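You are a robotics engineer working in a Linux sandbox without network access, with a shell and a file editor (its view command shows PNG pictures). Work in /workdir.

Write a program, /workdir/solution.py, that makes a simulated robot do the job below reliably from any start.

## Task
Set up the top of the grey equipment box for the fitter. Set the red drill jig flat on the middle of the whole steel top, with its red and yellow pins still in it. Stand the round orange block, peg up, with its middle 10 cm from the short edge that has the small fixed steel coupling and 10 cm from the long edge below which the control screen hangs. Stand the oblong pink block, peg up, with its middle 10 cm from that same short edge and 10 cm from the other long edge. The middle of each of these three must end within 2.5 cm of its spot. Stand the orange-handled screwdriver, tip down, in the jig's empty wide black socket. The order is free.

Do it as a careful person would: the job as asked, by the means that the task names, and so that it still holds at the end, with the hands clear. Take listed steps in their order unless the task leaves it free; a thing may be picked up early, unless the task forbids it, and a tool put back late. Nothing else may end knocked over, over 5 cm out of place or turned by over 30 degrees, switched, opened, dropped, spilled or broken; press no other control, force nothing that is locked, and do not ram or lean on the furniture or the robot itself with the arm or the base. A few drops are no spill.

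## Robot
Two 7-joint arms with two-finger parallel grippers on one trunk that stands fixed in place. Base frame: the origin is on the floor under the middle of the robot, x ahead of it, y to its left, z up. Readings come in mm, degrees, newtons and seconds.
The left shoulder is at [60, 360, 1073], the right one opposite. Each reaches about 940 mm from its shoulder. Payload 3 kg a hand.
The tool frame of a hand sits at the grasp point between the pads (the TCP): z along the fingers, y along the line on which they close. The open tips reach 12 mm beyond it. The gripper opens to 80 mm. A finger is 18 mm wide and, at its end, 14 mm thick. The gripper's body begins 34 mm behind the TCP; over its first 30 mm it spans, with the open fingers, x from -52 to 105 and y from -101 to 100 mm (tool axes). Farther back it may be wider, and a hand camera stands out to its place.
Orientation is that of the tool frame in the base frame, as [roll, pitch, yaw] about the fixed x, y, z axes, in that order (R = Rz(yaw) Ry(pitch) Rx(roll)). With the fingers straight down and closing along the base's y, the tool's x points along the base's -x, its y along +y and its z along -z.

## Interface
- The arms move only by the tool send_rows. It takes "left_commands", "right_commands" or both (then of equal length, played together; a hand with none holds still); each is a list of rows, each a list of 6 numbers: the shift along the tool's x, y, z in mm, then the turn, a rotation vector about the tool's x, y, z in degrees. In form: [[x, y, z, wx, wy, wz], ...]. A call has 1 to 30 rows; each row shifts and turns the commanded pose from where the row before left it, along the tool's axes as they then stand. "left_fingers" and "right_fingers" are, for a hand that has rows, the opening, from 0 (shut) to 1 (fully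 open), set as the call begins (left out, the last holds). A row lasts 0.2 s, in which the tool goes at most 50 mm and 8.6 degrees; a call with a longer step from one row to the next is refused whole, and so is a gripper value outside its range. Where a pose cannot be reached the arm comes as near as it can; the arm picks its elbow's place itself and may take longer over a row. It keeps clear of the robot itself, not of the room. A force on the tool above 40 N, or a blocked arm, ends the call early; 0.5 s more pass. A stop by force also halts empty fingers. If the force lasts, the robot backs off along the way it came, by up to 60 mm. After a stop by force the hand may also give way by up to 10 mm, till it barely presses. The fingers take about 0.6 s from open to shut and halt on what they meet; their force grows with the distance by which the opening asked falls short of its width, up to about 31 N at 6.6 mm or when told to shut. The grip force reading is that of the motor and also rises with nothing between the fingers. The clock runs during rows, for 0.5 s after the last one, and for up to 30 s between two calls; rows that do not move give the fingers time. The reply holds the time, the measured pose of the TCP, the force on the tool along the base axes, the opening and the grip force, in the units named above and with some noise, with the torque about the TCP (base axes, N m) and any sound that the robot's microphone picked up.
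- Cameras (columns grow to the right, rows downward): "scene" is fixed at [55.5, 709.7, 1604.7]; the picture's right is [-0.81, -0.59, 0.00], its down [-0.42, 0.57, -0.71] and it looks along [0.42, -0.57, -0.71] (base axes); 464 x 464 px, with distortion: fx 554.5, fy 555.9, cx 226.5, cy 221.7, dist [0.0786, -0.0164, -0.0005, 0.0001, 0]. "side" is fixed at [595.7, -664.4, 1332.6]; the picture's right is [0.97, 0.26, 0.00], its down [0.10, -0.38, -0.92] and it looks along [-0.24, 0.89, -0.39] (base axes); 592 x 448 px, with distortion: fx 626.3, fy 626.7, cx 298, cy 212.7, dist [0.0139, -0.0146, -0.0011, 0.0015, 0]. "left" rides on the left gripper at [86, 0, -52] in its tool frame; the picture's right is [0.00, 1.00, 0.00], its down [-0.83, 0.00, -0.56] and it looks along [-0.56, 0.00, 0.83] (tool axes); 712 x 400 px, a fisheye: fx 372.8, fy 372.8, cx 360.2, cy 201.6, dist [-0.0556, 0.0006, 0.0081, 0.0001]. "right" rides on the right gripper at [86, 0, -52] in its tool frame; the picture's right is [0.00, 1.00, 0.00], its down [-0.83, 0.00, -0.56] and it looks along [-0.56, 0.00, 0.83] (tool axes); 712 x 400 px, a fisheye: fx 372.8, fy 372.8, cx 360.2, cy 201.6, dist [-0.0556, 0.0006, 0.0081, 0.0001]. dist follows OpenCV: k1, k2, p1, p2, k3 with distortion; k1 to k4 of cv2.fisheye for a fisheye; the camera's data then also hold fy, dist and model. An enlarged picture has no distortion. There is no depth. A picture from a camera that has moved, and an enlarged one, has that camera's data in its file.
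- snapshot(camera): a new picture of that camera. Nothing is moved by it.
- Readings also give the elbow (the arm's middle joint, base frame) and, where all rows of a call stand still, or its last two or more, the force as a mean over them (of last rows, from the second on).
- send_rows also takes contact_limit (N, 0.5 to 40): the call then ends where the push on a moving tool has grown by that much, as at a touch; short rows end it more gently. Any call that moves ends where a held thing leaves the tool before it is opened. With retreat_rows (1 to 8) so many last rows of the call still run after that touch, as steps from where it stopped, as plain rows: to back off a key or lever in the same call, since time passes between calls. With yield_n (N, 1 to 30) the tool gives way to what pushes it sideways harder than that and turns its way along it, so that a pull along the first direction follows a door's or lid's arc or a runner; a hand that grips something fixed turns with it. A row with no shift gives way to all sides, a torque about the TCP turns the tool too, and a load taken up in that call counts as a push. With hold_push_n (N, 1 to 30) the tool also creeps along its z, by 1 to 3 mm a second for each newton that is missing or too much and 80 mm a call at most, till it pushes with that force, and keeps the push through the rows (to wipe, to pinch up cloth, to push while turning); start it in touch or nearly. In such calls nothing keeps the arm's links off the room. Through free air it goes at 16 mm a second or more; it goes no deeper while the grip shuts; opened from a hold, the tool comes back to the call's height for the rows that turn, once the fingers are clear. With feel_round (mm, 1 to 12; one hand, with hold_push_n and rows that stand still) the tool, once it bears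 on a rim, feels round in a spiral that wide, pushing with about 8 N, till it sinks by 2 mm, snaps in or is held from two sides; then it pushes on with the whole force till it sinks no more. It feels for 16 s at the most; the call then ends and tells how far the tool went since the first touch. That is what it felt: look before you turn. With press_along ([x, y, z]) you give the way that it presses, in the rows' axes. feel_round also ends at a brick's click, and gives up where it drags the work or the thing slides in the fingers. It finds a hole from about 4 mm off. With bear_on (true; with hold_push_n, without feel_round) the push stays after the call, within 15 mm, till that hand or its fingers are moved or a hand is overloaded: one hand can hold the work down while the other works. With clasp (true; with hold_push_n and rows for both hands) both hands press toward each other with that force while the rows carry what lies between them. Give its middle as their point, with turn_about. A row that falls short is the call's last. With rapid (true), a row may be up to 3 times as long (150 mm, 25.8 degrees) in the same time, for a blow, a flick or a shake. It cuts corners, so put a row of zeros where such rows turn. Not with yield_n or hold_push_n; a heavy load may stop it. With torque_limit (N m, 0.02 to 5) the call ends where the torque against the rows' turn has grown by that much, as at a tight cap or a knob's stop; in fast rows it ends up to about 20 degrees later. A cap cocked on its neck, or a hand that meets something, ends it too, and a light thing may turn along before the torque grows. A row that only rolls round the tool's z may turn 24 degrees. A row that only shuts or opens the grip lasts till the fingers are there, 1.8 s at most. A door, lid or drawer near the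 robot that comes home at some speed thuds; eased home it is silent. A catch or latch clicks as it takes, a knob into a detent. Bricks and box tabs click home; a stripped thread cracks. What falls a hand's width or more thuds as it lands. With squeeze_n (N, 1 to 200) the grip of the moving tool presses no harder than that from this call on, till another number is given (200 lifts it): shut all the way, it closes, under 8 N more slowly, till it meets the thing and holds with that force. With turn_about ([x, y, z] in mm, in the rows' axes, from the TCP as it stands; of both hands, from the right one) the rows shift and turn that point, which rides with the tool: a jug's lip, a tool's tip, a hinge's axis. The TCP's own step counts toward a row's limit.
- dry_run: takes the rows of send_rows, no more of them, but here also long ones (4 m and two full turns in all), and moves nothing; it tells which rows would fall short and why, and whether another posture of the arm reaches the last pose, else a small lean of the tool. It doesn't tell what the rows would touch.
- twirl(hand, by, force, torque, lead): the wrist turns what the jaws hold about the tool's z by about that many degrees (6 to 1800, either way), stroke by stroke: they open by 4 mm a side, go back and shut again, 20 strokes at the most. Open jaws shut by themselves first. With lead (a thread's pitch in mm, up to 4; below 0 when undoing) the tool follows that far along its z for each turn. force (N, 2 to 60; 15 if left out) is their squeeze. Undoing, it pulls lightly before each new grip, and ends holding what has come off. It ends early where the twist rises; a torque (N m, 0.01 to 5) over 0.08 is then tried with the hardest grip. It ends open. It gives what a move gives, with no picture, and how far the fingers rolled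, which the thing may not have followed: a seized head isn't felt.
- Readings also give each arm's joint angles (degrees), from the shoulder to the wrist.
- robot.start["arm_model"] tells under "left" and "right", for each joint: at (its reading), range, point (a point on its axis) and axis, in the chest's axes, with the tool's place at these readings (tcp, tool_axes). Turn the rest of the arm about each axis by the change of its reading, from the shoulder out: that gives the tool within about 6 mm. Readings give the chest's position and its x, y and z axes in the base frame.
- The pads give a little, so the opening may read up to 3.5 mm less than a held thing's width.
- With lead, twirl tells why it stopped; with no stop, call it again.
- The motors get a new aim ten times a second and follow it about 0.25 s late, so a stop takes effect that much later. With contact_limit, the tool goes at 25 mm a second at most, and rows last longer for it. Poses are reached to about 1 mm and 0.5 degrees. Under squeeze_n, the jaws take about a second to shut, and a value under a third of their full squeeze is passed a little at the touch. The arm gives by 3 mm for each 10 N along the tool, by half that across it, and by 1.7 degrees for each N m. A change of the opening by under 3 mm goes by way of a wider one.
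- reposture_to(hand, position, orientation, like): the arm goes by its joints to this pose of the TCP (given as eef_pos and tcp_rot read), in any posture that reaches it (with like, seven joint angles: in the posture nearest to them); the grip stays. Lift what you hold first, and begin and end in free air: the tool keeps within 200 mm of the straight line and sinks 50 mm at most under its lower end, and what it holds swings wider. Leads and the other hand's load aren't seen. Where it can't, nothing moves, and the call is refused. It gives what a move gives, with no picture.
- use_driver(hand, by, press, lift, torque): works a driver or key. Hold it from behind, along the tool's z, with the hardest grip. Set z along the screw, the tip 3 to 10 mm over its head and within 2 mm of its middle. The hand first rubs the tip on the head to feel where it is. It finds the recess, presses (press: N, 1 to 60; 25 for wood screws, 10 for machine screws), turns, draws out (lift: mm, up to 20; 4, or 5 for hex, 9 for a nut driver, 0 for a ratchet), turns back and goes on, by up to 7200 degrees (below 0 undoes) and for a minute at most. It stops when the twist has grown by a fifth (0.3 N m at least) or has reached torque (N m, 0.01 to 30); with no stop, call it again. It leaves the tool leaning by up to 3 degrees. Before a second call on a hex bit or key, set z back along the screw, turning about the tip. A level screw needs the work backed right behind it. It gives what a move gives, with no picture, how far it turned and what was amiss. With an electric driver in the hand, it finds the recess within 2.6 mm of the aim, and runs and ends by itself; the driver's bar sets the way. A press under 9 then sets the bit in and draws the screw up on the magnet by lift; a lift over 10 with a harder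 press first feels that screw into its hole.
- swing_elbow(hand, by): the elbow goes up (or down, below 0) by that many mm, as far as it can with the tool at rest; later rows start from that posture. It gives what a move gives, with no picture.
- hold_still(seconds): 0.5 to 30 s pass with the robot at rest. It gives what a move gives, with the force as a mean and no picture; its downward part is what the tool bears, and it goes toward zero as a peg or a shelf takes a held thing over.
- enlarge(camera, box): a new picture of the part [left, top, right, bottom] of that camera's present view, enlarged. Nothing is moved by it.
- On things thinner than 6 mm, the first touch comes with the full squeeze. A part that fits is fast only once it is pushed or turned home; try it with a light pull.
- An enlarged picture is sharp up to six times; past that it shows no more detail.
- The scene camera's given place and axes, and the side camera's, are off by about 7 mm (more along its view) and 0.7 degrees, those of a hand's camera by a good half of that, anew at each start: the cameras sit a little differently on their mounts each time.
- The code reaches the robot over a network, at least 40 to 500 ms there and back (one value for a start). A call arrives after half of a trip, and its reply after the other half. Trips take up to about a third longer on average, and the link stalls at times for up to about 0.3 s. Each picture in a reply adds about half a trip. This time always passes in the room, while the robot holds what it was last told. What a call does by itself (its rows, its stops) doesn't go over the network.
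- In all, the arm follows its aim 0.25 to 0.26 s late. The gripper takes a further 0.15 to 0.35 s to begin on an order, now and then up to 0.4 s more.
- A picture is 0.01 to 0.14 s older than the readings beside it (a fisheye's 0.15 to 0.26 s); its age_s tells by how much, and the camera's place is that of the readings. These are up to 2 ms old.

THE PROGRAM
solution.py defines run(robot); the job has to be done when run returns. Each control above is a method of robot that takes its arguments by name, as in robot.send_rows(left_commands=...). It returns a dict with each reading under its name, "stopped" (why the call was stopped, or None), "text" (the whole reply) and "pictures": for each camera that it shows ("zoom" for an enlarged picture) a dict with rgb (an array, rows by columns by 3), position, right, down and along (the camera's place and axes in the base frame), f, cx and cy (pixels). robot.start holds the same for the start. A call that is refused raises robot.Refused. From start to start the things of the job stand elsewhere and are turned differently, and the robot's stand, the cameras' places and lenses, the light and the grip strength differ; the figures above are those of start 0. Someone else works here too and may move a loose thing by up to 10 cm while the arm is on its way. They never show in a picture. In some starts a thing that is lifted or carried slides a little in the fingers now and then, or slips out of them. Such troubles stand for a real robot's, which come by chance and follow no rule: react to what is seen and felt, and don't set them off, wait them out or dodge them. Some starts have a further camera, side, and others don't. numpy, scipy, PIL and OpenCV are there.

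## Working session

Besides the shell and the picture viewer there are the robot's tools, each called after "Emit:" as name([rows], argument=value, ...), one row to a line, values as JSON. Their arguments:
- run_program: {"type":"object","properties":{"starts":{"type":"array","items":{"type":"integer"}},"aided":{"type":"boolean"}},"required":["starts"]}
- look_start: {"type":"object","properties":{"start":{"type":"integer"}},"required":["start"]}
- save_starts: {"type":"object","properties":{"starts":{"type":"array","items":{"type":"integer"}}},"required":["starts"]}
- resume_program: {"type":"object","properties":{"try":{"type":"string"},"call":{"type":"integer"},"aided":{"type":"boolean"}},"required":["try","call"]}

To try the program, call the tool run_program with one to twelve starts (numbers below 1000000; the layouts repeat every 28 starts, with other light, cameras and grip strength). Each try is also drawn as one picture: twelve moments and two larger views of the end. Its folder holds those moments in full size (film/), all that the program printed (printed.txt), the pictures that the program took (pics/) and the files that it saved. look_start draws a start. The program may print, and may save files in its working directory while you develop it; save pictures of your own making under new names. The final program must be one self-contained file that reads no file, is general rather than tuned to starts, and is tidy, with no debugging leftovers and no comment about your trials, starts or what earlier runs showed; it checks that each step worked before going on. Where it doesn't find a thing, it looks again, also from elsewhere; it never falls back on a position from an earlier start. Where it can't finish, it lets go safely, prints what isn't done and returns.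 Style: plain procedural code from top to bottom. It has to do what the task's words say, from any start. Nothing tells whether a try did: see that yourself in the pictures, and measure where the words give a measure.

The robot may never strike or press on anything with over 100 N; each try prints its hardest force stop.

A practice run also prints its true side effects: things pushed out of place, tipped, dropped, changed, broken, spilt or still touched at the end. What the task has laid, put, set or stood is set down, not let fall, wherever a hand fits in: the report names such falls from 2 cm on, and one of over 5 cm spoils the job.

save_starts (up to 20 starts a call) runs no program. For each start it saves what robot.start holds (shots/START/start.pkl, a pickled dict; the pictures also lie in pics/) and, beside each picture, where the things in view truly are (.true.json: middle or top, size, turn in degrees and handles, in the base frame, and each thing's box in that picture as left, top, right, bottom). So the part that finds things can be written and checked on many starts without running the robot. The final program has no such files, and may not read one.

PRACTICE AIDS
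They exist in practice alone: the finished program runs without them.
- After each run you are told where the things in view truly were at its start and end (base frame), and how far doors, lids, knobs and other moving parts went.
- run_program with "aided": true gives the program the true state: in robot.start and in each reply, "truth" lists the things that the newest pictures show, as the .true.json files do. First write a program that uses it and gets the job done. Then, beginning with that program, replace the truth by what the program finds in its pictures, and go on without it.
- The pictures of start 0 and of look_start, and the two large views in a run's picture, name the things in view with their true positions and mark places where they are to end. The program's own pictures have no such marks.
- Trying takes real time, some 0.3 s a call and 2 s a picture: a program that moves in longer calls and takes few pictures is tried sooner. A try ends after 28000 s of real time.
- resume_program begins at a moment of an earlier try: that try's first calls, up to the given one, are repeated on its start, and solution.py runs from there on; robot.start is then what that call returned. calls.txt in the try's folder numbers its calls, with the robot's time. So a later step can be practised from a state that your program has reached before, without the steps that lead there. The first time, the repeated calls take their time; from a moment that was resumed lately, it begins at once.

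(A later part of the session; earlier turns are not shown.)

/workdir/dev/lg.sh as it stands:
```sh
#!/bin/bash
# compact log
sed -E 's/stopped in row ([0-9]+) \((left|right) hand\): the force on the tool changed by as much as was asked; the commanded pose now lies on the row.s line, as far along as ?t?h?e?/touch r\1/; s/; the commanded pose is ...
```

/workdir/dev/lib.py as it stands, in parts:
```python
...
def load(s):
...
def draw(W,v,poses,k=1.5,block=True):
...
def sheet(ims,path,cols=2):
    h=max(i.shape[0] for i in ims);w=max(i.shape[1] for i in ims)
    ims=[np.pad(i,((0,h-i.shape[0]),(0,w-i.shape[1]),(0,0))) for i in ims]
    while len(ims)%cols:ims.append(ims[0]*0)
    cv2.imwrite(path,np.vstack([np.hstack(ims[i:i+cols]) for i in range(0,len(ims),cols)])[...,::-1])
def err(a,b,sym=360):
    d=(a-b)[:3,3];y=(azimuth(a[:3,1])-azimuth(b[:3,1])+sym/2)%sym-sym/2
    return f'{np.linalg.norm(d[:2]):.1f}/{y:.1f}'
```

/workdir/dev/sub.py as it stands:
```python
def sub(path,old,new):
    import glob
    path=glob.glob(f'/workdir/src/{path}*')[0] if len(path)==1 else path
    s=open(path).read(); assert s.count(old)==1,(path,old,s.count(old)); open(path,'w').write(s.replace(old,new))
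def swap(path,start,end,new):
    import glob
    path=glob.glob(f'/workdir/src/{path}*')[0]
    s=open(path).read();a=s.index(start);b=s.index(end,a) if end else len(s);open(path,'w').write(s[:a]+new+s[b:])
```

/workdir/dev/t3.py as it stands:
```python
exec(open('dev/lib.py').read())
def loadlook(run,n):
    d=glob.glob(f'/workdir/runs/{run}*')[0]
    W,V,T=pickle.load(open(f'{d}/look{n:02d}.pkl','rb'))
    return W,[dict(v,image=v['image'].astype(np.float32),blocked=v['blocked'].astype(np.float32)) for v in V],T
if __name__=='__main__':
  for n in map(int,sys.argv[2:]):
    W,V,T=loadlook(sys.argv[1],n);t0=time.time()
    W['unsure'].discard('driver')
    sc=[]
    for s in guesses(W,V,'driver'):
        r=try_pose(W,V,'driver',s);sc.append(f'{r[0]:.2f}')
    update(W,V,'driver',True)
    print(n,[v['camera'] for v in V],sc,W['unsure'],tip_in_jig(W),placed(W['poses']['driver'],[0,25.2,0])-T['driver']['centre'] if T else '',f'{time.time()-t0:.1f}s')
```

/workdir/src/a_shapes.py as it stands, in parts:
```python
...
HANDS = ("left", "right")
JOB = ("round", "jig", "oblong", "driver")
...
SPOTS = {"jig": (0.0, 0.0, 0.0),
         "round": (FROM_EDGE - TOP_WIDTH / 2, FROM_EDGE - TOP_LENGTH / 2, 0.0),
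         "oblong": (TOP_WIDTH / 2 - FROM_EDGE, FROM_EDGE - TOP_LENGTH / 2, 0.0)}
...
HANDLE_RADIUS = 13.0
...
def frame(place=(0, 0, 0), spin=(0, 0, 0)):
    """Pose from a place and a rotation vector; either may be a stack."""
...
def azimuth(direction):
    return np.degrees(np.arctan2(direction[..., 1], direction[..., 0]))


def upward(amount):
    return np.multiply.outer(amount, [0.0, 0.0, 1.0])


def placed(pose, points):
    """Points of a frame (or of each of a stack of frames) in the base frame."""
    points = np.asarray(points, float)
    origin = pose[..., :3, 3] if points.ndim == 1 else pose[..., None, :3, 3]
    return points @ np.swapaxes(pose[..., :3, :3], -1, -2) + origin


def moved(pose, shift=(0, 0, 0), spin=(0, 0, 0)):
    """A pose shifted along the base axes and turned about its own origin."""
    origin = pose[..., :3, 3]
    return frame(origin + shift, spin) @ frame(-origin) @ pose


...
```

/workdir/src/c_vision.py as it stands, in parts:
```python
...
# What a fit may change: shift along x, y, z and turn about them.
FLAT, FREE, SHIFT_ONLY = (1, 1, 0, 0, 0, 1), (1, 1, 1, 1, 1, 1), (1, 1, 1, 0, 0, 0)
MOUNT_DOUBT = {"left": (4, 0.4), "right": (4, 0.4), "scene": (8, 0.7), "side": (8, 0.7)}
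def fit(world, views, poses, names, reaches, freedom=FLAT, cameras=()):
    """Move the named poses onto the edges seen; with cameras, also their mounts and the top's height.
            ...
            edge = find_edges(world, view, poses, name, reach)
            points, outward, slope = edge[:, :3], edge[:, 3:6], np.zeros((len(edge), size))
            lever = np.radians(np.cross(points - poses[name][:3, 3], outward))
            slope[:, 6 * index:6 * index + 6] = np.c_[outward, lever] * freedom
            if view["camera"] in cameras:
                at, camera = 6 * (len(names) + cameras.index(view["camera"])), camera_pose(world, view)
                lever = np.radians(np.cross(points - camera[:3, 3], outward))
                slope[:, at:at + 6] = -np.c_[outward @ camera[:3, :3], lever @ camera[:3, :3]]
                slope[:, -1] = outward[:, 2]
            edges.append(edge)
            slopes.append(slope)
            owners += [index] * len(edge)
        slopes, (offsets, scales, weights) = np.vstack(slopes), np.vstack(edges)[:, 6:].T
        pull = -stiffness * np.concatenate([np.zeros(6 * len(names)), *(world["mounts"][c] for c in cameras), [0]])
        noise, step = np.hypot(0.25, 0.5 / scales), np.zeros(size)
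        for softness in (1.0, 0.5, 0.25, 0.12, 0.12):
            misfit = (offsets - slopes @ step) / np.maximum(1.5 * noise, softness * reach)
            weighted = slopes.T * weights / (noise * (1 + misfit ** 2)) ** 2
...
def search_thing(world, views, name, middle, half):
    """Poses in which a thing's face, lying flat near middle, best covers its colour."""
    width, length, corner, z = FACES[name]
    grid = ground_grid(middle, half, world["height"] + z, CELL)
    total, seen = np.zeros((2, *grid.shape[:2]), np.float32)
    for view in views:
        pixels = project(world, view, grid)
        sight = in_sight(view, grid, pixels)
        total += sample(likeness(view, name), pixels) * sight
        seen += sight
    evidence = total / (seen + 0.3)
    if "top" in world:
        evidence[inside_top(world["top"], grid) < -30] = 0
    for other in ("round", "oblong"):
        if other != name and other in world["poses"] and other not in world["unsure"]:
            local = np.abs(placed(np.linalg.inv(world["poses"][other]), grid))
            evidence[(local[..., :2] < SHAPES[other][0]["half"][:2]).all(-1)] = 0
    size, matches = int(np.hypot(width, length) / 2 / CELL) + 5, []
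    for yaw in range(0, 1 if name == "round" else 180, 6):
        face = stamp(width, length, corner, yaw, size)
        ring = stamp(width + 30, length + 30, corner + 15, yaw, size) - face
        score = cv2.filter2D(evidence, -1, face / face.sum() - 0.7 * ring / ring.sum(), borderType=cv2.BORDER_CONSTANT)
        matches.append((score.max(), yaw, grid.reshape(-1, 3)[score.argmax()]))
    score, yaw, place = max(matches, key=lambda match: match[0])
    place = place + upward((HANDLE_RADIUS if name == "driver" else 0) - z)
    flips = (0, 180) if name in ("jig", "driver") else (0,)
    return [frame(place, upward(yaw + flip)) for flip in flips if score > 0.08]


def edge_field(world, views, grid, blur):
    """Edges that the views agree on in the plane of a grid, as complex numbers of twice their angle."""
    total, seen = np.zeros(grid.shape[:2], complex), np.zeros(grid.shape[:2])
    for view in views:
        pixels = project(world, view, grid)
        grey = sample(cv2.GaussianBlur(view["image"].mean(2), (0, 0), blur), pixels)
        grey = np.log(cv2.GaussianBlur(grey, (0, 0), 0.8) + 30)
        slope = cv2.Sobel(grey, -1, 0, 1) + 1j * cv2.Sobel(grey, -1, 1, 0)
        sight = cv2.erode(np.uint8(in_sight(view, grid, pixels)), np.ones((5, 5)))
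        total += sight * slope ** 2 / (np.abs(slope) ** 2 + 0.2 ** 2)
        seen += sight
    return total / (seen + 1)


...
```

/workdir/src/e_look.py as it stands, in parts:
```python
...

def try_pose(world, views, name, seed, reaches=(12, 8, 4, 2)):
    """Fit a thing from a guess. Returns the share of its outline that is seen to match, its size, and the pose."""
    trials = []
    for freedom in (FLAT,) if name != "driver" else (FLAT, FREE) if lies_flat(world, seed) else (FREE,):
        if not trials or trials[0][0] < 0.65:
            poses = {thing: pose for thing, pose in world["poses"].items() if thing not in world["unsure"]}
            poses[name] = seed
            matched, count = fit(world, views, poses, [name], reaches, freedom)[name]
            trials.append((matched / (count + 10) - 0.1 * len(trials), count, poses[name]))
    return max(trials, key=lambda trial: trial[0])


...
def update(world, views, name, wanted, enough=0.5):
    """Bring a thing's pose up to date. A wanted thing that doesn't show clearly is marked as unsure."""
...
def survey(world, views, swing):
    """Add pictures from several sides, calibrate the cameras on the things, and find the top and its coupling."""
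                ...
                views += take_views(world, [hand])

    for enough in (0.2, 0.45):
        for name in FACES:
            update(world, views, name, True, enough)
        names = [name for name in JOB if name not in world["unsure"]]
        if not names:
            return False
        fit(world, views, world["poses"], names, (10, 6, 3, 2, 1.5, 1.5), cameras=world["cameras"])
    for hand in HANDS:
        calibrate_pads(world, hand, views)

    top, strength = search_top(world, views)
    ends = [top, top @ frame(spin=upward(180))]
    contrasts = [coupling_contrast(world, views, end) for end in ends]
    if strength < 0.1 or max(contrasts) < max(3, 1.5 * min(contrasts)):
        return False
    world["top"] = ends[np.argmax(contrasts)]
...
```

View /workdir/v/a.png

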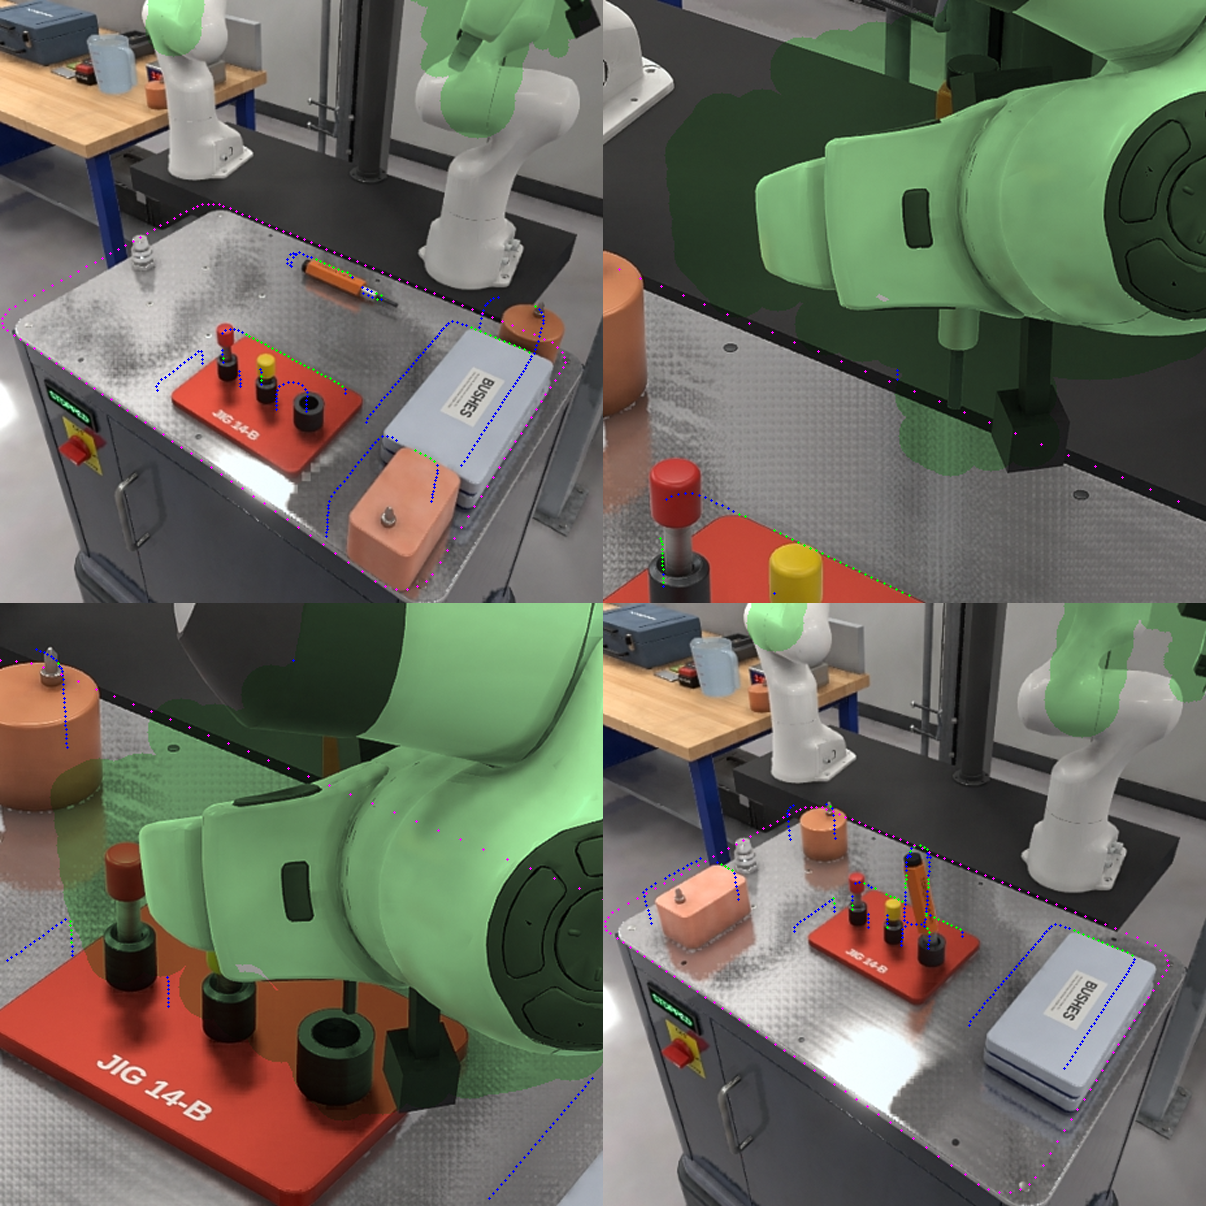

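```bash
cd /workdir; export OMP_NUM_THREADS=1 OPENBLAS_NUM_THREADS=1; pkill -f t4.py; python - <<'EOF'
exec(open('dev/sub.py').read())
sub('c','''                slope[:, -1] = outward[:, 2]
''','''                slope[:, -1] = outward[:, 2] * any(freedom)
''')
sub('c','''FLAT, FREE, SHIFT_ONLY = (1, 1, 0, 0, 0, 1), (1, 1, 1, 1, 1, 1), (1, 1, 1, 0, 0, 0)''','''FLAT, FREE, SHIFT_ONLY, FIXED = (1, 1, 0, 0, 0, 1), (1, 1, 1, 1, 1, 1), (1, 1, 1, 0, 0, 0), (0, 0, 0, 0, 0, 0)''')
sub('e','''        fit(world, views, world["poses"], names, (10, 6, 3, 2, 1.5, 1.5), cameras=world["cameras"])
''','''        far = [view for view in views if view["camera"] not in HANDS]
        fit(world, far, world["poses"], names, (45, 30, 18, 10), FIXED, world["cameras"])
        fit(world, views, world["poses"], names, (10, 6, 3, 2, 1.5, 1.5), FLAT, world["cameras"])
''')
EOF
cat > dev/t5.py <<'EOF'
exec(open('dev/t3.py').read().split("if __name__")[0])
CEN={'jig':[0,0,21],'round':[0,0,41.5],'oblong':[0,0,41.5],'driver':[0,25.2,0],'packs':[0,0,26]}
aim_camera=lambda *a:False
def resurvey(run):
    W,V,T=loadlook(run,1);views=list(V)
    import re
    first=int(re.search(r'look (\d+)',open(glob.glob(f'runs/{run}*/log.txt')[0]).read())[1])
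    for n in range(2,first):
        _,V,T=loadlook(run,n);views+=V
    W['holding']=None;t0=time.time();ok=survey(W,views,0)
    o=f'{run} {ok} h{W["height"]:.1f} '
    for n in JOB:o+=f"{n} {np.linalg.norm((placed(W['poses'][n],CEN[n])-T[n]['centre'])[:2]):.1f} "
    top=frame([*T['jig']['centre'][:2],866],[0,0,T['jig']['yaw']])@frame([-110,-50,0]);o+='top '+err(W['top'],top)+' goals '+' '.join('%.1f'%np.linalg.norm((placed(top,SPOTS[n])-placed(W['top'],SPOTS[n]))[:2]) for n in SPOTS)
    for c in W['cameras']:
        r=fit(W,[v for v in views if v['camera']==c],dict(W['poses']),list(JOB),(2,),FIXED);a=np.sum(list(r.values()),0);o+=f' | {c} {a[0]/max(a[1],1):.2f}'
    print(o,f'{time.time()-t0:.0f}s',flush=True);return W
if __name__=='__main__':
    for d in sorted(sum((glob.glob(f'runs/{a}*') for a in sys.argv[1:]),[])):
        W=resurvey(d[5:]);pickle.dump({k:W[k] for k in('mounts','height','pad shifts')},open(d+'/recal.pkl','wb'))
EOF
python dev/t5.py 012 > /tmp/a.txt & python dev/t5.py 014 > /tmp/b.txt; wait; cat /tmp/a.txt /tmp/b.txt;  wc -l /tmp/t4a.txt; grep -E "FAIL|Error" /tmp/t4a.txt | cut -c1-400
```

```text
012_start45 True h862.6 round 1.7 jig 1.2 oblong 0.6 driver 1.5 top 4.8/0.0 goals 4.8 4.8 4.8 | scene 0.99 | right 0.96 | left 0.98 | side 0.85 21s
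012_start48 True h863.3 round 1.3 jig 0.8 oblong 2.3 driver 1.3 top 1.5/0.0 goals 1.5 1.5 1.5 | scene 0.97 | right 0.99 | left 0.97 | side 0.88 22s
012_start49 True h865.8 round 0.7 jig 0.6 oblong 1.1 driver 0.2 top 3.2/0.0 goals 3.2 3.2 3.2 | scene 0.98 | right 0.91 | left 0.97 | side 0.95 19s
012_start51 True h866.1 round 1.3 jig 1.4 oblong 2.5 driver 1.4 top 3.0/0.0 goals 3.0 3.0 3.0 | scene 0.95 | right 0.98 | left 0.98 | side 0.99 16s
012_start56 True h865.2 round 1.7 jig 1.1 oblong 1.4 driver 1.3 top 2.0/0.0 goals 2.0 2.0 2.0 | scene 0.98 | right 0.99 | left 0.92 | side 0.97 19s
012_start57 True h866.6 round 0.4 jig 0.8 oblong 1.2 driver 0.6 top 0.5/0.0 goals 0.5 0.5 0.5 | scene 0.95 | right 0.95 | left 0.99 | side 1.00 21s
014_start59 True h866.2 round 1.5 jig 1.2 oblong 1.8 driver 1.3 top 2.1/0.0 goals 2.1 2.1 2.1 | scene 0.98 | right 0.89 | left 0.99 | side 0.94 25s
014_start62 True h865.6 round 1.3 jig 0.8 oblong 0.7 driver 0.2 top 2.0/0.0 goals 2.0 2.0 2.0 | scene 0.98 | right 0.96 | left 0.99 | side 0.99 24s
014_start63 True h866.9 round 2.0 jig 0.8 oblong 0.9 driver 0.9 top 2.1/0.0 goals 2.1 2.1 2.1 | scene 0.97 | right 0.99 | left 0.98 | side 0.94 18s
014_start68 True h867.3 round 0.7 jig 1.0 oblong 1.5 driver 0.5 top 1.3/0.0 goals 1.3 1.3 1.3 | scene 0.98 | right 0.97 | left 0.99 | side 0.96 17s
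014_start73 True h863.5 round 0.6 jig 1.0 oblong 1.9 driver 0.9 top 3.5/0.0 goals 3.5 3.5 3.5 | scene 0.99 | right 0.87 | left 0.98 | side 0.97 20s
014_start74 True h863.2 round 0.8 jig 0.8 oblong 1.9 driver 0.9 top 1.2/0.0 goals 1.2 1.2 1.2 | scene 0.97 | right 0.98 | left 0.98 | side 0.90 24s
014_start78 True h867.5 round 0.6 jig 0.8 oblong 29.1 driver 0.3 top 2.5/0.0 goals 2.5 2.5 2.5 | scene 0.75 | right 0.87 | left 0.85 | side 0.81 25s
014_start85 True h866.4 round 2.0 jig 1.4 oblong 1.8 driver 1.3 top 1.2/0.0 goals 1.2 1.2 1.2 | scene 0.99 | right 0.94 | left 0.99 | side 0.99 23s
140 /tmp/t4a.txt
```

```bash
cd /workdir; export OMP_NUM_THREADS=1 OPENBLAS_NUM_THREADS=1; dev/lg.sh 014_start78 240 | head -3;  cat > /tmp/s.py <<'EOF'
exec(open('dev/t5.py').read().split("if __name__==")[0]) if 0 else None
src=open('dev/t5.py').read();exec(src[:src.rindex("if __name__")])
_tp=try_pose
def try_pose(W,V,n,seed,*a):
    r=_tp(W,V,n,seed,*a)
    if n=='oblong':print(seed[:2,3],azimuth(seed[:3,0]).round(),'->',round(r[0],2),r[1],r[2][:2,3],azimuth(r[2][:3,0]).round())
    return r
W=resurvey('014_start78')
V=sum((loadlook('014_start78',n)[1] for n in range(1,10)),[])
for n in (1,5,9):print(loadlook('014_start78',n)[2]['oblong'])
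sheet([draw(W,v,W['poses'],min(712/v['image'].shape[1],400/v['image'].shape[0])) for v in [V[0],V[3],V[4],V[8]]],'v/a.png')
EOF
python /tmp/s.py
```

```text
[55s/151] survey True jig [-0.9 -0.1] oblong [-0.7 -0.4] round [-1. -0.6] driver [-0.6 -0.5 0.7] packs [1.3 0.6] height 866.9 pads [array([2.1, -0.3, -0.8]), array([-0.1, 1.1, -0.7])] top [582.8 87.1 866.9] -0.0
[55s/152] PLAN round right h-166 t-10 at[408.5 359.3 923.1] c25 lift9 turn0 to[457.2 -157. ]
[82s/174] look 10 ['round'] True jig:0.86/75 oblong:0.78/36 round:0.90/144 driver:0.64/58 packs:0.88/130 | jig [-0.9 -0.1] oblong [-0.7 -0.4] round [0.2 -1. ] driver [-0.6 -0.5 0.7] packs [1.6 -1.4]
[755. 325.] 48.0 -> 0.22 463 [754.33 336.4 ] 52.0
[754.33 336.4 ] 52.0 -> 0.19 438 [754.76 340.56] 50.0
[754.33 321.4 ] 48.0 -> 0.21 451 [754.19 333.23] 53.0
[754.33 336.4 ] 52.0 -> 0.24 408 [753.7  343.08] 46.0
[755.78 341.53] 42.0 -> 0.34 411 [754.9  343.24] 40.0
014_start78 True h867.5 round 0.6 jig 0.8 oblong 29.1 driver 0.3 top 2.5/0.0 goals 2.5 2.5 2.5 | scene 0.75 | right 0.87 | left 0.85 | side 0.81 21s
{'name': 'oblong locating nest', 'centre': [749.0, 365.0, 907.0], 'size': [115.0, 70.0, 83.0], 'yaw': 1.0, 'tilt': 0, 'foot_top_z': [866.0, 949.0]}
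{'name': 'oblong locating nest', 'centre': [749.0, 365.0, 907.0], 'size': [115.0, 70.0, 83.0], 'yaw': 1.0, 'tilt': 0, 'foot_top_z': [866.0, 949.0]}
{'name': 'oblong locating nest', 'centre': [749.0, 365.0, 907.0], 'size': [115.0, 70.0, 83.0], 'yaw': 1.0, 'tilt': 0, 'foot_top_z': [866.0, 949.0]}
```

View /workdir/v/a.png

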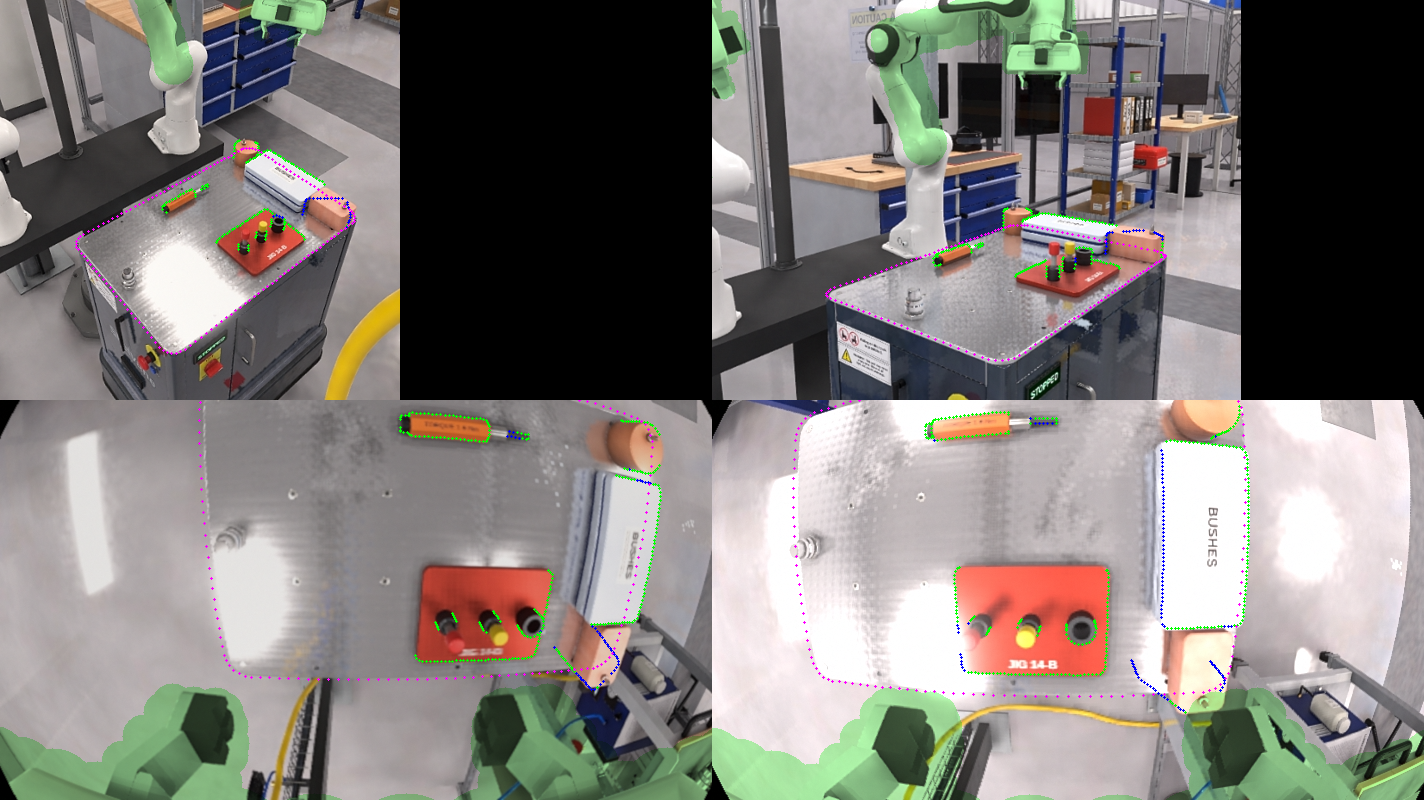

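```bash
cd /workdir; export OMP_NUM_THREADS=1 OPENBLAS_NUM_THREADS=1; cat > dev/t6.py <<'EOF'
# finding things from scratch with few views
src=open('dev/t5.py').read();exec(src[:src.rindex("if __name__")])
import re
for d in sorted(sum((glob.glob(f'runs/{a}*') for a in sys.argv[1:]),[])):
    run=d[5:];first=int(re.search(r'look (\d+)',open(d+'/log.txt').read())[1])
    W0,V10,_=loadlook(run,first);W0.update(pickle.load(open(d+'/recal.pkl','rb')));W0['holding']=None
    L=[loadlook(run,n) for n in range(1,first)];V=sum((l[1] for l in L),[]);T=L[-1][2]
    nc=len(L[0][1]);fixed=[v for v in V if v['camera'] not in HANDS];o=run+' '
    for tag,vs in (('all',V),('parked',V[:nc]),('wide',[V[nc],V[-4]]),('pre',V10)):
        o+=f'| {tag} '
        for n in ('round','jig','oblong','driver','packs'):
            W=dict(W0,poses=dict(W0['poses']),unsure={n});true=W['poses'].pop(n)
            if tag=='pre':
                if n!='round':continue
                W['unsure']=set();W['poses'][n]=moved(true,[50,-60,0])
            update(W,vs,n,True)
            if n in W['unsure']:o+=f'{n}? '
            else:
                e=np.linalg.norm((W['poses'][n]-true)[:2,3]);y=abs((azimuth(W['poses'][n][:3,1])-azimuth(true[:3,1])+90)%180-90) if n in('oblong','packs') else abs((azimuth(W['poses'][n][:3,1])-azimuth(true[:3,1])+180)%360-180)
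                if e>5 or y>5 and n!='round':o+=f'{n}!{e:.0f}/{y:.0f} '
    print(o,flush=True)
EOF
python dev/t6.py 012 > /tmp/a.txt & python dev/t6.py 014 > /tmp/b.txt; wait; cat /tmp/a.txt /tmp/b.txt; python - <<'EOF'
exec(open('dev/sub.py').read())
swap('c','''    score, yaw, place = max(matches, key=lambda match: match[0])''','def edge_field','''    best = int(np.argmax([match[0] for match in matches]))
    choices = matches[best % 5::5] if name == "oblong" else [matches[best]]
    flips = (0, 180) if name in ("jig", "driver") else (0,)
    return [frame(place + upward(HANDLE_RADIUS * (name == "driver") - z), upward(yaw + flip))
            for score, yaw, place in choices for flip in flips if score > 0.08]


''')
sub('e','reaches=(12, 8, 4, 2)','reaches=(20, 12, 8, 4, 2)')
EOF
echo; python dev/t6.py 012 > /tmp/a.txt & python dev/t6.py 014 > /tmp/b.txt; wait; cat /tmp/a.txt /tmp/b.txt
```

```text
012_start45 | all | parked | wide | pre 
012_start48 | all | parked | wide oblong? | pre 
012_start49 | all | parked | wide | pre 
012_start51 | all | parked | wide | pre 
012_start56 | all | parked | wide | pre 
012_start57 | all | parked | wide | pre 
014_start59 | all | parked | wide | pre 
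014_start62 | all | parked | wide | pre 
014_start63 | all | parked | wide | pre 
014_start68 | all | parked | wide | pre 
014_start73 | all | parked | wide | pre 
014_start74 | all | parked | wide | pre 
014_start78 | all oblong? | parked oblong? | wide round? oblong? | pre 
014_start85 | all | parked round? | wide | pre 

012_start45 | all | parked | wide | pre 
012_start48 | all | parked | wide | pre 
012_start49 | all | parked | wide | pre 
012_start51 | all | parked | wide | pre 
012_start56 | all | parked | wide | pre 
012_start57 | all | parked | wide | pre 
014_start59 | all | parked | wide | pre 
014_start62 | all | parked | wide | pre 
014_start63 | all | parked | wide | pre 
014_start68 | all | parked | wide | pre 
014_start73 | all | parked | wide | pre 
014_start74 | all | parked | wide | pre 
014_start78 | all | parked | wide oblong? | pre 
014_start85 | all | parked round? | wide | pre 
```

```bash
cd /workdir; ls; cat build.sh; wc -l src/*.py; cat src/a_shapes.py src/b_arms.py
```

```text
__pycache__
build.sh
data
dev
pics
runs
shots
solution.py
src
start0
tools_list.py
tools_rel.py
v
#!/bin/bash
cd /workdir
cat src/*.py > solution.py
[ "$1" = d ] && cat dev/debug.py >> solution.py
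python -m py_compile solution.py && wc -l solution.py
  213 src/a_shapes.py
   88 src/b_arms.py
  293 src/c_vision.py
  121 src/d_move.py
  142 src/e_look.py
  269 src/f_plan.py
  225 src/g_act.py
 1351 total
"""Set up the top of the equipment box: drill jig, round block, oblong block and screwdriver.

The cameras find the things by colour and fit their known shapes to the edges in the pictures. Each
thing is looked at again just before it is gripped, carried low round the others, set down by touch
and checked. Lengths are in mm, angles in degrees; a pose is a 4 x 4 matrix in the base frame.
"""
import itertools

import cv2
import numpy as np
from scipy.sparse import coo_matrix, csgraph
from scipy.spatial import ConvexHull, cKDTree
from scipy.spatial.transform import Rotation

HANDS = ("left", "right")
JOB = ("round", "jig", "oblong", "driver")
TITLES = {"round": "round block", "jig": "drill jig", "oblong": "oblong block", "driver": "screwdriver"}

# The steel top. In its frame the coupling is at the -y end, which puts the screen below the -x edge.
TOP_WIDTH, TOP_LENGTH, TOP_CORNER, TOP_HEIGHT = 450.0, 688.0, 40.0, 866.0
COUPLING = np.array([-4.0, 39.0 - TOP_LENGTH / 2, 0.0])
FROM_EDGE = 100.0
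SPOTS = {"jig": (0.0, 0.0, 0.0),
         "round": (FROM_EDGE - TOP_WIDTH / 2, FROM_EDGE - TOP_LENGTH / 2, 0.0),
         "oblong": (TOP_WIDTH / 2 - FROM_EDGE, FROM_EDGE - TOP_LENGTH / 2, 0.0)}

# Points in the frames of the jig and of the screwdriver, whose y runs from mid-handle to the tip.
SOCKET_FLOOR, SOCKET_RIM = np.array([0.0, 65.0, 1.0]), np.array([0.0, 65.0, 42.5])
TIP = np.array([0.0, 109.8, 0.0])
HANDLE_RADIUS = 13.0
LEAN = 13.5  # of the screwdriver as it rests in the socket


# ---------------------------------------------------------------- geometry

def frame(place=(0, 0, 0), spin=(0, 0, 0)):
    """Pose from a place and a rotation vector; either may be a stack."""
    place, spin = np.broadcast_arrays(np.asarray(place, float), np.asarray(spin, float))
    pose = np.tile(np.eye(4), place.shape[:-1] + (1, 1))
    pose[..., :3, :3] = Rotation.from_rotvec(np.radians(spin.reshape(-1, 3))).as_matrix().reshape(place.shape + (3,))
    pose[..., :3, 3] = place
    return pose


def spin_of(pose):
    rotations = Rotation.from_matrix(pose[..., :3, :3].reshape(-1, 3, 3))
    return rotations.as_rotvec(degrees=True).reshape(pose.shape[:-2] + (3,))


def azimuth(direction):
    return np.degrees(np.arctan2(direction[..., 1], direction[..., 0]))


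def upward(amount):
    return np.multiply.outer(amount, [0.0, 0.0, 1.0])


def placed(pose, points):
    """Points of a frame (or of each of a stack of frames) in the base frame."""
    points = np.asarray(points, float)
    origin = pose[..., :3, 3] if points.ndim == 1 else pose[..., None, :3, 3]
    return points @ np.swapaxes(pose[..., :3, :3], -1, -2) + origin


def moved(pose, shift=(0, 0, 0), spin=(0, 0, 0)):
    """A pose shifted along the base axes and turned about its own origin."""
    origin = pose[..., :3, 3]
    return frame(origin + shift, spin) @ frame(-origin) @ pose


def difference(first, last):
    return last[..., :3, 3] - first[..., :3, 3], spin_of(last @ np.linalg.inv(first))


def between(first, last, share):
    shift, spin = difference(first, last)
    return moved(first, shift * share, spin * share)


def hand_down(heading, tilt):
    """Tool axes with the fingers down, leaning by tilt towards heading and closing across it."""
    return frame(spin=upward(heading)) @ frame(spin=np.multiply.outer(180.0 - np.asarray(tilt), [0, 1, 0]))


def outline(width, length, corner):
    angle = np.radians(np.linspace(0, 90, 7))
    quarter = np.c_[width / 2 - corner + corner * np.cos(angle), length / 2 - corner + corner * np.sin(angle)]
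    return np.vstack([quarter, quarter[::-1] * [-1, 1], -quarter, quarter[::-1] * [1, -1]])


def solid(corners, rounding, cue):
    """A convex part. Its cue lists mixes of red, green and blue, one of which drops off at its outline."""
    low, high = corners.min(0), corners.max(0)
    return {"corners": corners, "planes": np.unique(ConvexHull(corners).equations.round(4), axis=0),
            "middle": (low + high) / 2, "half": (high - low) / 2, "rounding": rounding, "cue": cue}


def slab(width, length, corner, low, high, cue=None, bevel=0.5, at=(0, 0)):
    levels = (low, 0), (high - bevel, 0), (high - 0.3 * bevel, 0.3 * bevel), (high, bevel)
    rings = [np.insert(outline(width - 2 * inset, length - 2 * inset, corner - inset) + at, 2, z, axis=1)
             for z, inset in levels]
    return solid(np.vstack(rings), corner, cue)


def post(diameter, low, high, cue=None, bevel=0.5, at=(0, 0)):
    return slab(diameter, diameter, diameter / 2, low, high, cue, bevel, at)


def rod(diameter, start, end, cue=None, sides=16):
    angle = np.arange(sides) * 2 * np.pi / sides
    ring = np.c_[np.cos(angle), np.sin(angle)] * diameter / 2
    return solid(np.vstack([np.insert(ring, 1, y, axis=1) for y in (start, end)]), 0.0, cue)


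def pad(side):
    ring = outline(18.9, 40.0, 6.0) - [0, 8.1]
    ring[:, 1] = np.maximum(ring[:, 1], -5.3)
    return solid(np.vstack([np.insert(ring, 1, side * y, axis=1) for y in (40.0, 48.6)]), 0.0, BLACK)


WARM, DARK, PALE, BLACK = [(1.0, -0.3, -0.7)], [(-1.0, 0.0, 0.0)], [(-0.6, 0.0, 1.0)], [(-0.33, -0.33, -0.33)]
LESS_RED = [(-0.6, 2.0, -1.4)]

# The part that the fingers hold comes first. Pegs are given at every place where they may stand.
SHAPES = {
    "jig": [post(26.6, 12.3, 38.5, DARK), slab(149, 199.5, 12.4, 0, 12.3, WARM, 1.5),
            post(36.7, 12.3, 42.5, DARK, at=(0, 65)), post(26.6, 12.3, 38.5, DARK, at=(0, -65)),
            post(25, 42, 75), post(27, 42, 91, at=(0, -65))],
    "round": [post(76.3, 0, 60.2, WARM, 2), post(44, 59, 83)],
    "oblong": [slab(114.2, 70, 12, 0, 60.2, WARM, 2), post(16, 59, 83, at=(40, 0)), post(16, 59, 83, at=(-40, 0))],
    "driver": [rod(29.8, -49.2, 49.2, WARM + LESS_RED, 6), rod(21, -59.2, -49.2, DARK), rod(18, 49.2, 75.2),
               rod(6.8, 75.2, TIP[1], DARK)],
    "packs": [slab(229, 114, 12, 0, 49), slab(227, 112, 12, 49, 53, PALE, 2)],
    "coupling": [post(44, 0, 53)],
    "pads": [pad(1), pad(-1)],
    "room for the hand": [slab(216, 70, 10, 18, 80)],
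}
FAR = 30.0


def shell(lower, upper, spacing):
    """Points on the surface of a tapered box; each end is (x from, x to, y from, y to, z)."""
    lower, upper = np.array(lower, float), np.array(upper, float)
    sizes = np.abs([upper[1] - upper[0], upper[3] - upper[2], upper[4] - lower[4]])
    grid = np.array(list(itertools.product(*(np.linspace(0, 1, int(size / spacing) + 2) for size in sizes))))
    x, y, z = grid[(grid % 1 == 0).any(1)].T
    ends = lower + np.outer(z, upper - lower)
    return np.c_[ends[:, 0] + x * (ends[:, 1] - ends[:, 0]), ends[:, 2] + y * (ends[:, 3] - ends[:, 2]), ends[:, 4]]


def finger_points(opening):
    finger = np.vstack([shell((-3.5, 3.5, 0, 14, 12), (-8.5, 8.5, 0, 14, 9), 12),
                        shell((-9.5, 9.5, 0, 15, 5), (-10.5, 10.5, 0, 27, -34), 12)]) + [0, opening / 2, 0]
    return np.vstack([finger, finger * [1, -1, 1]])


# The rest of a hand, in the tool frame: body, side box, camera, camera stalk and wrist.
HAND_POINTS = np.vstack([shell((-20, 20, -102, 102, -34), (-30, 30, -102, 102, -110), 16),
                         shell((-52, -28, -20, 20, -40), (-52, -28, -20, 20, -80), 16),
                         shell((70, 106, -17, 17, -47), (70, 106, -17, 17, -84), 19),
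                         shell((30, 70, -8, 8, -70), (30, 70, -8, 8, -95), 26),
                         shell((-48, 48, -70, 70, -115), (-48, 48, -48, 48, -260), 40)])
PAD_MIDDLE = 3.3


def thing_points(name):
    """Points along the lengthwise edges of a thing's parts."""
    points = []
    for part in SHAPES[name]:
        corners = part["corners"] - part["middle"]
        if name == "driver":
            points += [corners * [1, share, 1] + part["middle"] for share in (0, 0.5, 1)]
        else:
            ring = corners[:28]
            points += [(ring + (np.roll(ring, 1, 0) - ring) * share) * [1, 1, level] + part["middle"]
                       for share in np.arange(8) / 8 for level in (-1, 0, 1)]
    points = np.vstack(points)
    return points[np.unique(np.round(points / 9), axis=0, return_index=True)[1]]


def gaps(things, points, skip=None):
    """Distance from each set of points to each part of the (name, pose) things: below 0 inside, FAR at most."""
    flat = points.reshape(-1, 3)
    found = [np.full(len(flat) // points.shape[-2], FAR)]
    for name, pose in things:
        corners = placed(pose, np.vstack([part["corners"] for part in SHAPES[name]]))
        near = np.flatnonzero(flat[:, 2] < corners[:, 2].max() + FAR)
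        for axis in (0, 1):
            along = flat[near, axis]
            near = near[(along > corners[:, axis].min() - FAR) & (along < corners[:, axis].max() + FAR)]
        local = placed(np.linalg.inv(pose), flat[near])
        for part in SHAPES[name]:
            if part is not skip:
                x, y, z = (np.abs(local - part["middle"]) - part["half"] + np.multiply(part["rounding"], [1, 1, 0])).T
                found.append(found[0].copy())
                np.minimum.at(found[-1], near // points.shape[-2], box_distance(box_distance(x, y) - part["rounding"], z))
    return np.reshape(found, (-1, *points.shape[:-2]))


def crowding(distances):
    """Cost of coming that near to each part."""
    return (30 / np.maximum(distances, 0.5) - 30 / FAR + 20 * np.maximum(-distances, 0)).sum(0)


def box_distance(first, second):
    return np.hypot(np.maximum(first, 0), np.maximum(second, 0)) + np.minimum(np.maximum(first, second), 0)


def inside_top(top, points):
    """How far points lie inside the rim of the top."""
    local = np.abs(placed(np.linalg.inv(top), points))
    return np.minimum(TOP_WIDTH / 2 - local[..., 0], TOP_LENGTH / 2 - local[..., 1])


# ---------------------------------------------------------------- arm geometry

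EASY_JOINTS = np.array([0.0, 0.0, 0.0, 100.0, 0.0, 75.0, -45.0])


def other(hand):
    return HANDS[hand == "left"]


def read_arm(start, hand):
    model = start["arm_model"][hand]
    chest, axes = np.array(start["chest position"], float), np.array(start["chest axes"], float)
    axis = np.array(model["axis"], float) @ axes
    axis /= np.linalg.norm(axis, axis=1, keepdims=True)
    tool = frame(chest + np.array(model["tcp"], float) @ axes)
    tool[:3, :3] = (np.array(model["tool_axes"], float) @ axes).T
    return {"at": np.array(model["at"], float), "range": np.array(model["range"], float), "tool": tool,
            "point": chest + np.array(model["point"], float) @ axes, "axis": axis,
            "other shoulder": chest + np.array(start["arm_model"][other(hand)]["point"][0], float) @ axes}


def forward(arm, joints):
    """Tool poses, and a point on each joint's axis with that axis, for a stack of joint angles."""
    chain = np.tile(np.eye(4), (len(joints), 1, 1))
    points, axes = [], []
    for point, axis, angle in zip(arm["point"], arm["axis"], np.radians(joints - arm["at"]).T):
        points.append(placed(chain, point))
        axes.append(chain[:, :3, :3] @ axis)
        twist = np.zeros((4, 4))
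        twist[:3] = np.c_[np.cross(np.eye(3), axis), np.cross(point, axis)]
        angle = angle[:, None, None]
        chain = chain @ (np.eye(4) + np.sin(angle) * twist + (1 - np.cos(angle)) * (twist @ twist))
    return chain @ arm["tool"], np.stack(points, 1), np.stack(axes, 1)


def inverse(arm, tools, seeds=None, steps=30):
    """Joint angles for a stack of tool poses, and the room left to joint limits and the other arm (below 0: none)."""
    low, high = arm["range"][:, 0] + 2, arm["range"][:, 1] - 2
    low[3] = 30
    if seeds is None:
        bearing, sense = azimuth(tools[:, :3, 3] - arm["point"][0]), np.sign(arm["axis"][0][2])
        seeds = np.tile(EASY_JOINTS, (len(tools), 1))
        seeds[:, 0] = sense * bearing
        seeds[:, 6] = (sense * (bearing + 90 - azimuth(tools[:, :3, 1])) + 225) % 360 - 225
    joints = np.array(np.broadcast_to(seeds, (len(tools), 7)))
    for step in range(steps + 1):
        reached, points, axes = forward(arm, joints)
        turn = tools[:, :3, :3] @ reached[:, :3, :3].swapaxes(1, 2)
        error = np.hstack([(tools - reached)[:, :3, 3] / 300, np.radians(spin_of(turn))])
        if step == steps:
            break
        rates = np.concatenate([np.cross(axes, reached[:, None, :3, 3] - points) / 300, axes], 2)
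        jacobian = rates.swapaxes(1, 2)
        wish = (EASY_JOINTS - joints) * [0.05, 0.02, 0.2, 0, 0.03, 0, 0]
        wish = np.radians(wish + 0.5 * (np.clip(joints, low + 25, high - 25) - joints))[..., None] * (step < steps - 5)
        change = rates @ np.linalg.solve(jacobian @ rates + 1e-3 * np.eye(6), error[..., None] - jacobian @ wish)
        change = np.degrees(wish + change)[..., 0]
        joints = np.clip(joints + change / np.maximum(1, np.abs(change).max(1, keepdims=True) / 20), low, high)
    apart = np.linalg.norm((points[:, 5] - arm["other shoulder"])[:, :2], axis=1)
    room = np.minimum(np.minimum(joints - low, high - joints).min(1), (apart - 235) / 2)
    return joints, np.where(np.abs(error).max(1) < 0.003, room, -1.0)


def tool_pose(world, hand):
    reading = world["reading"]
    turn = Rotation.from_euler("xyz", reading[hand + "_tcp_rot"], degrees=True)
    return frame(reading[hand + "_eef_pos"], turn.as_rotvec(degrees=True))


def grip_pose(world, hand):
    """The tool pose, shifted to where the hand's camera sees the pads."""
    return tool_pose(world, hand) @ world["pad shifts"][hand]


def robot_balls(world):
    """Centres and radii of balls that cover both arms as they stand."""
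    balls = []
    for hand in HANDS:
        reading, tool = world["reading"], tool_pose(world, hand)
        points = forward(world["arms"][hand], np.array([reading[hand + "_joint angles"]], float))[1][0]
        chain = [points[1], points[3], points[5], placed(tool, [0, 0, -230]), placed(tool, [0, 0, -160])]
        limbs = np.vstack([np.linspace(first, last, 8) for first, last in zip(chain, chain[1:])])
        fingers = placed(tool, finger_points(reading[hand + "_width"]))
        for centres, radius in (limbs, 68), (placed(tool, HAND_POINTS), 12), (fingers, 6):
            balls.append(np.insert(centres, 3, radius, axis=1))
    return np.vstack(balls)
```

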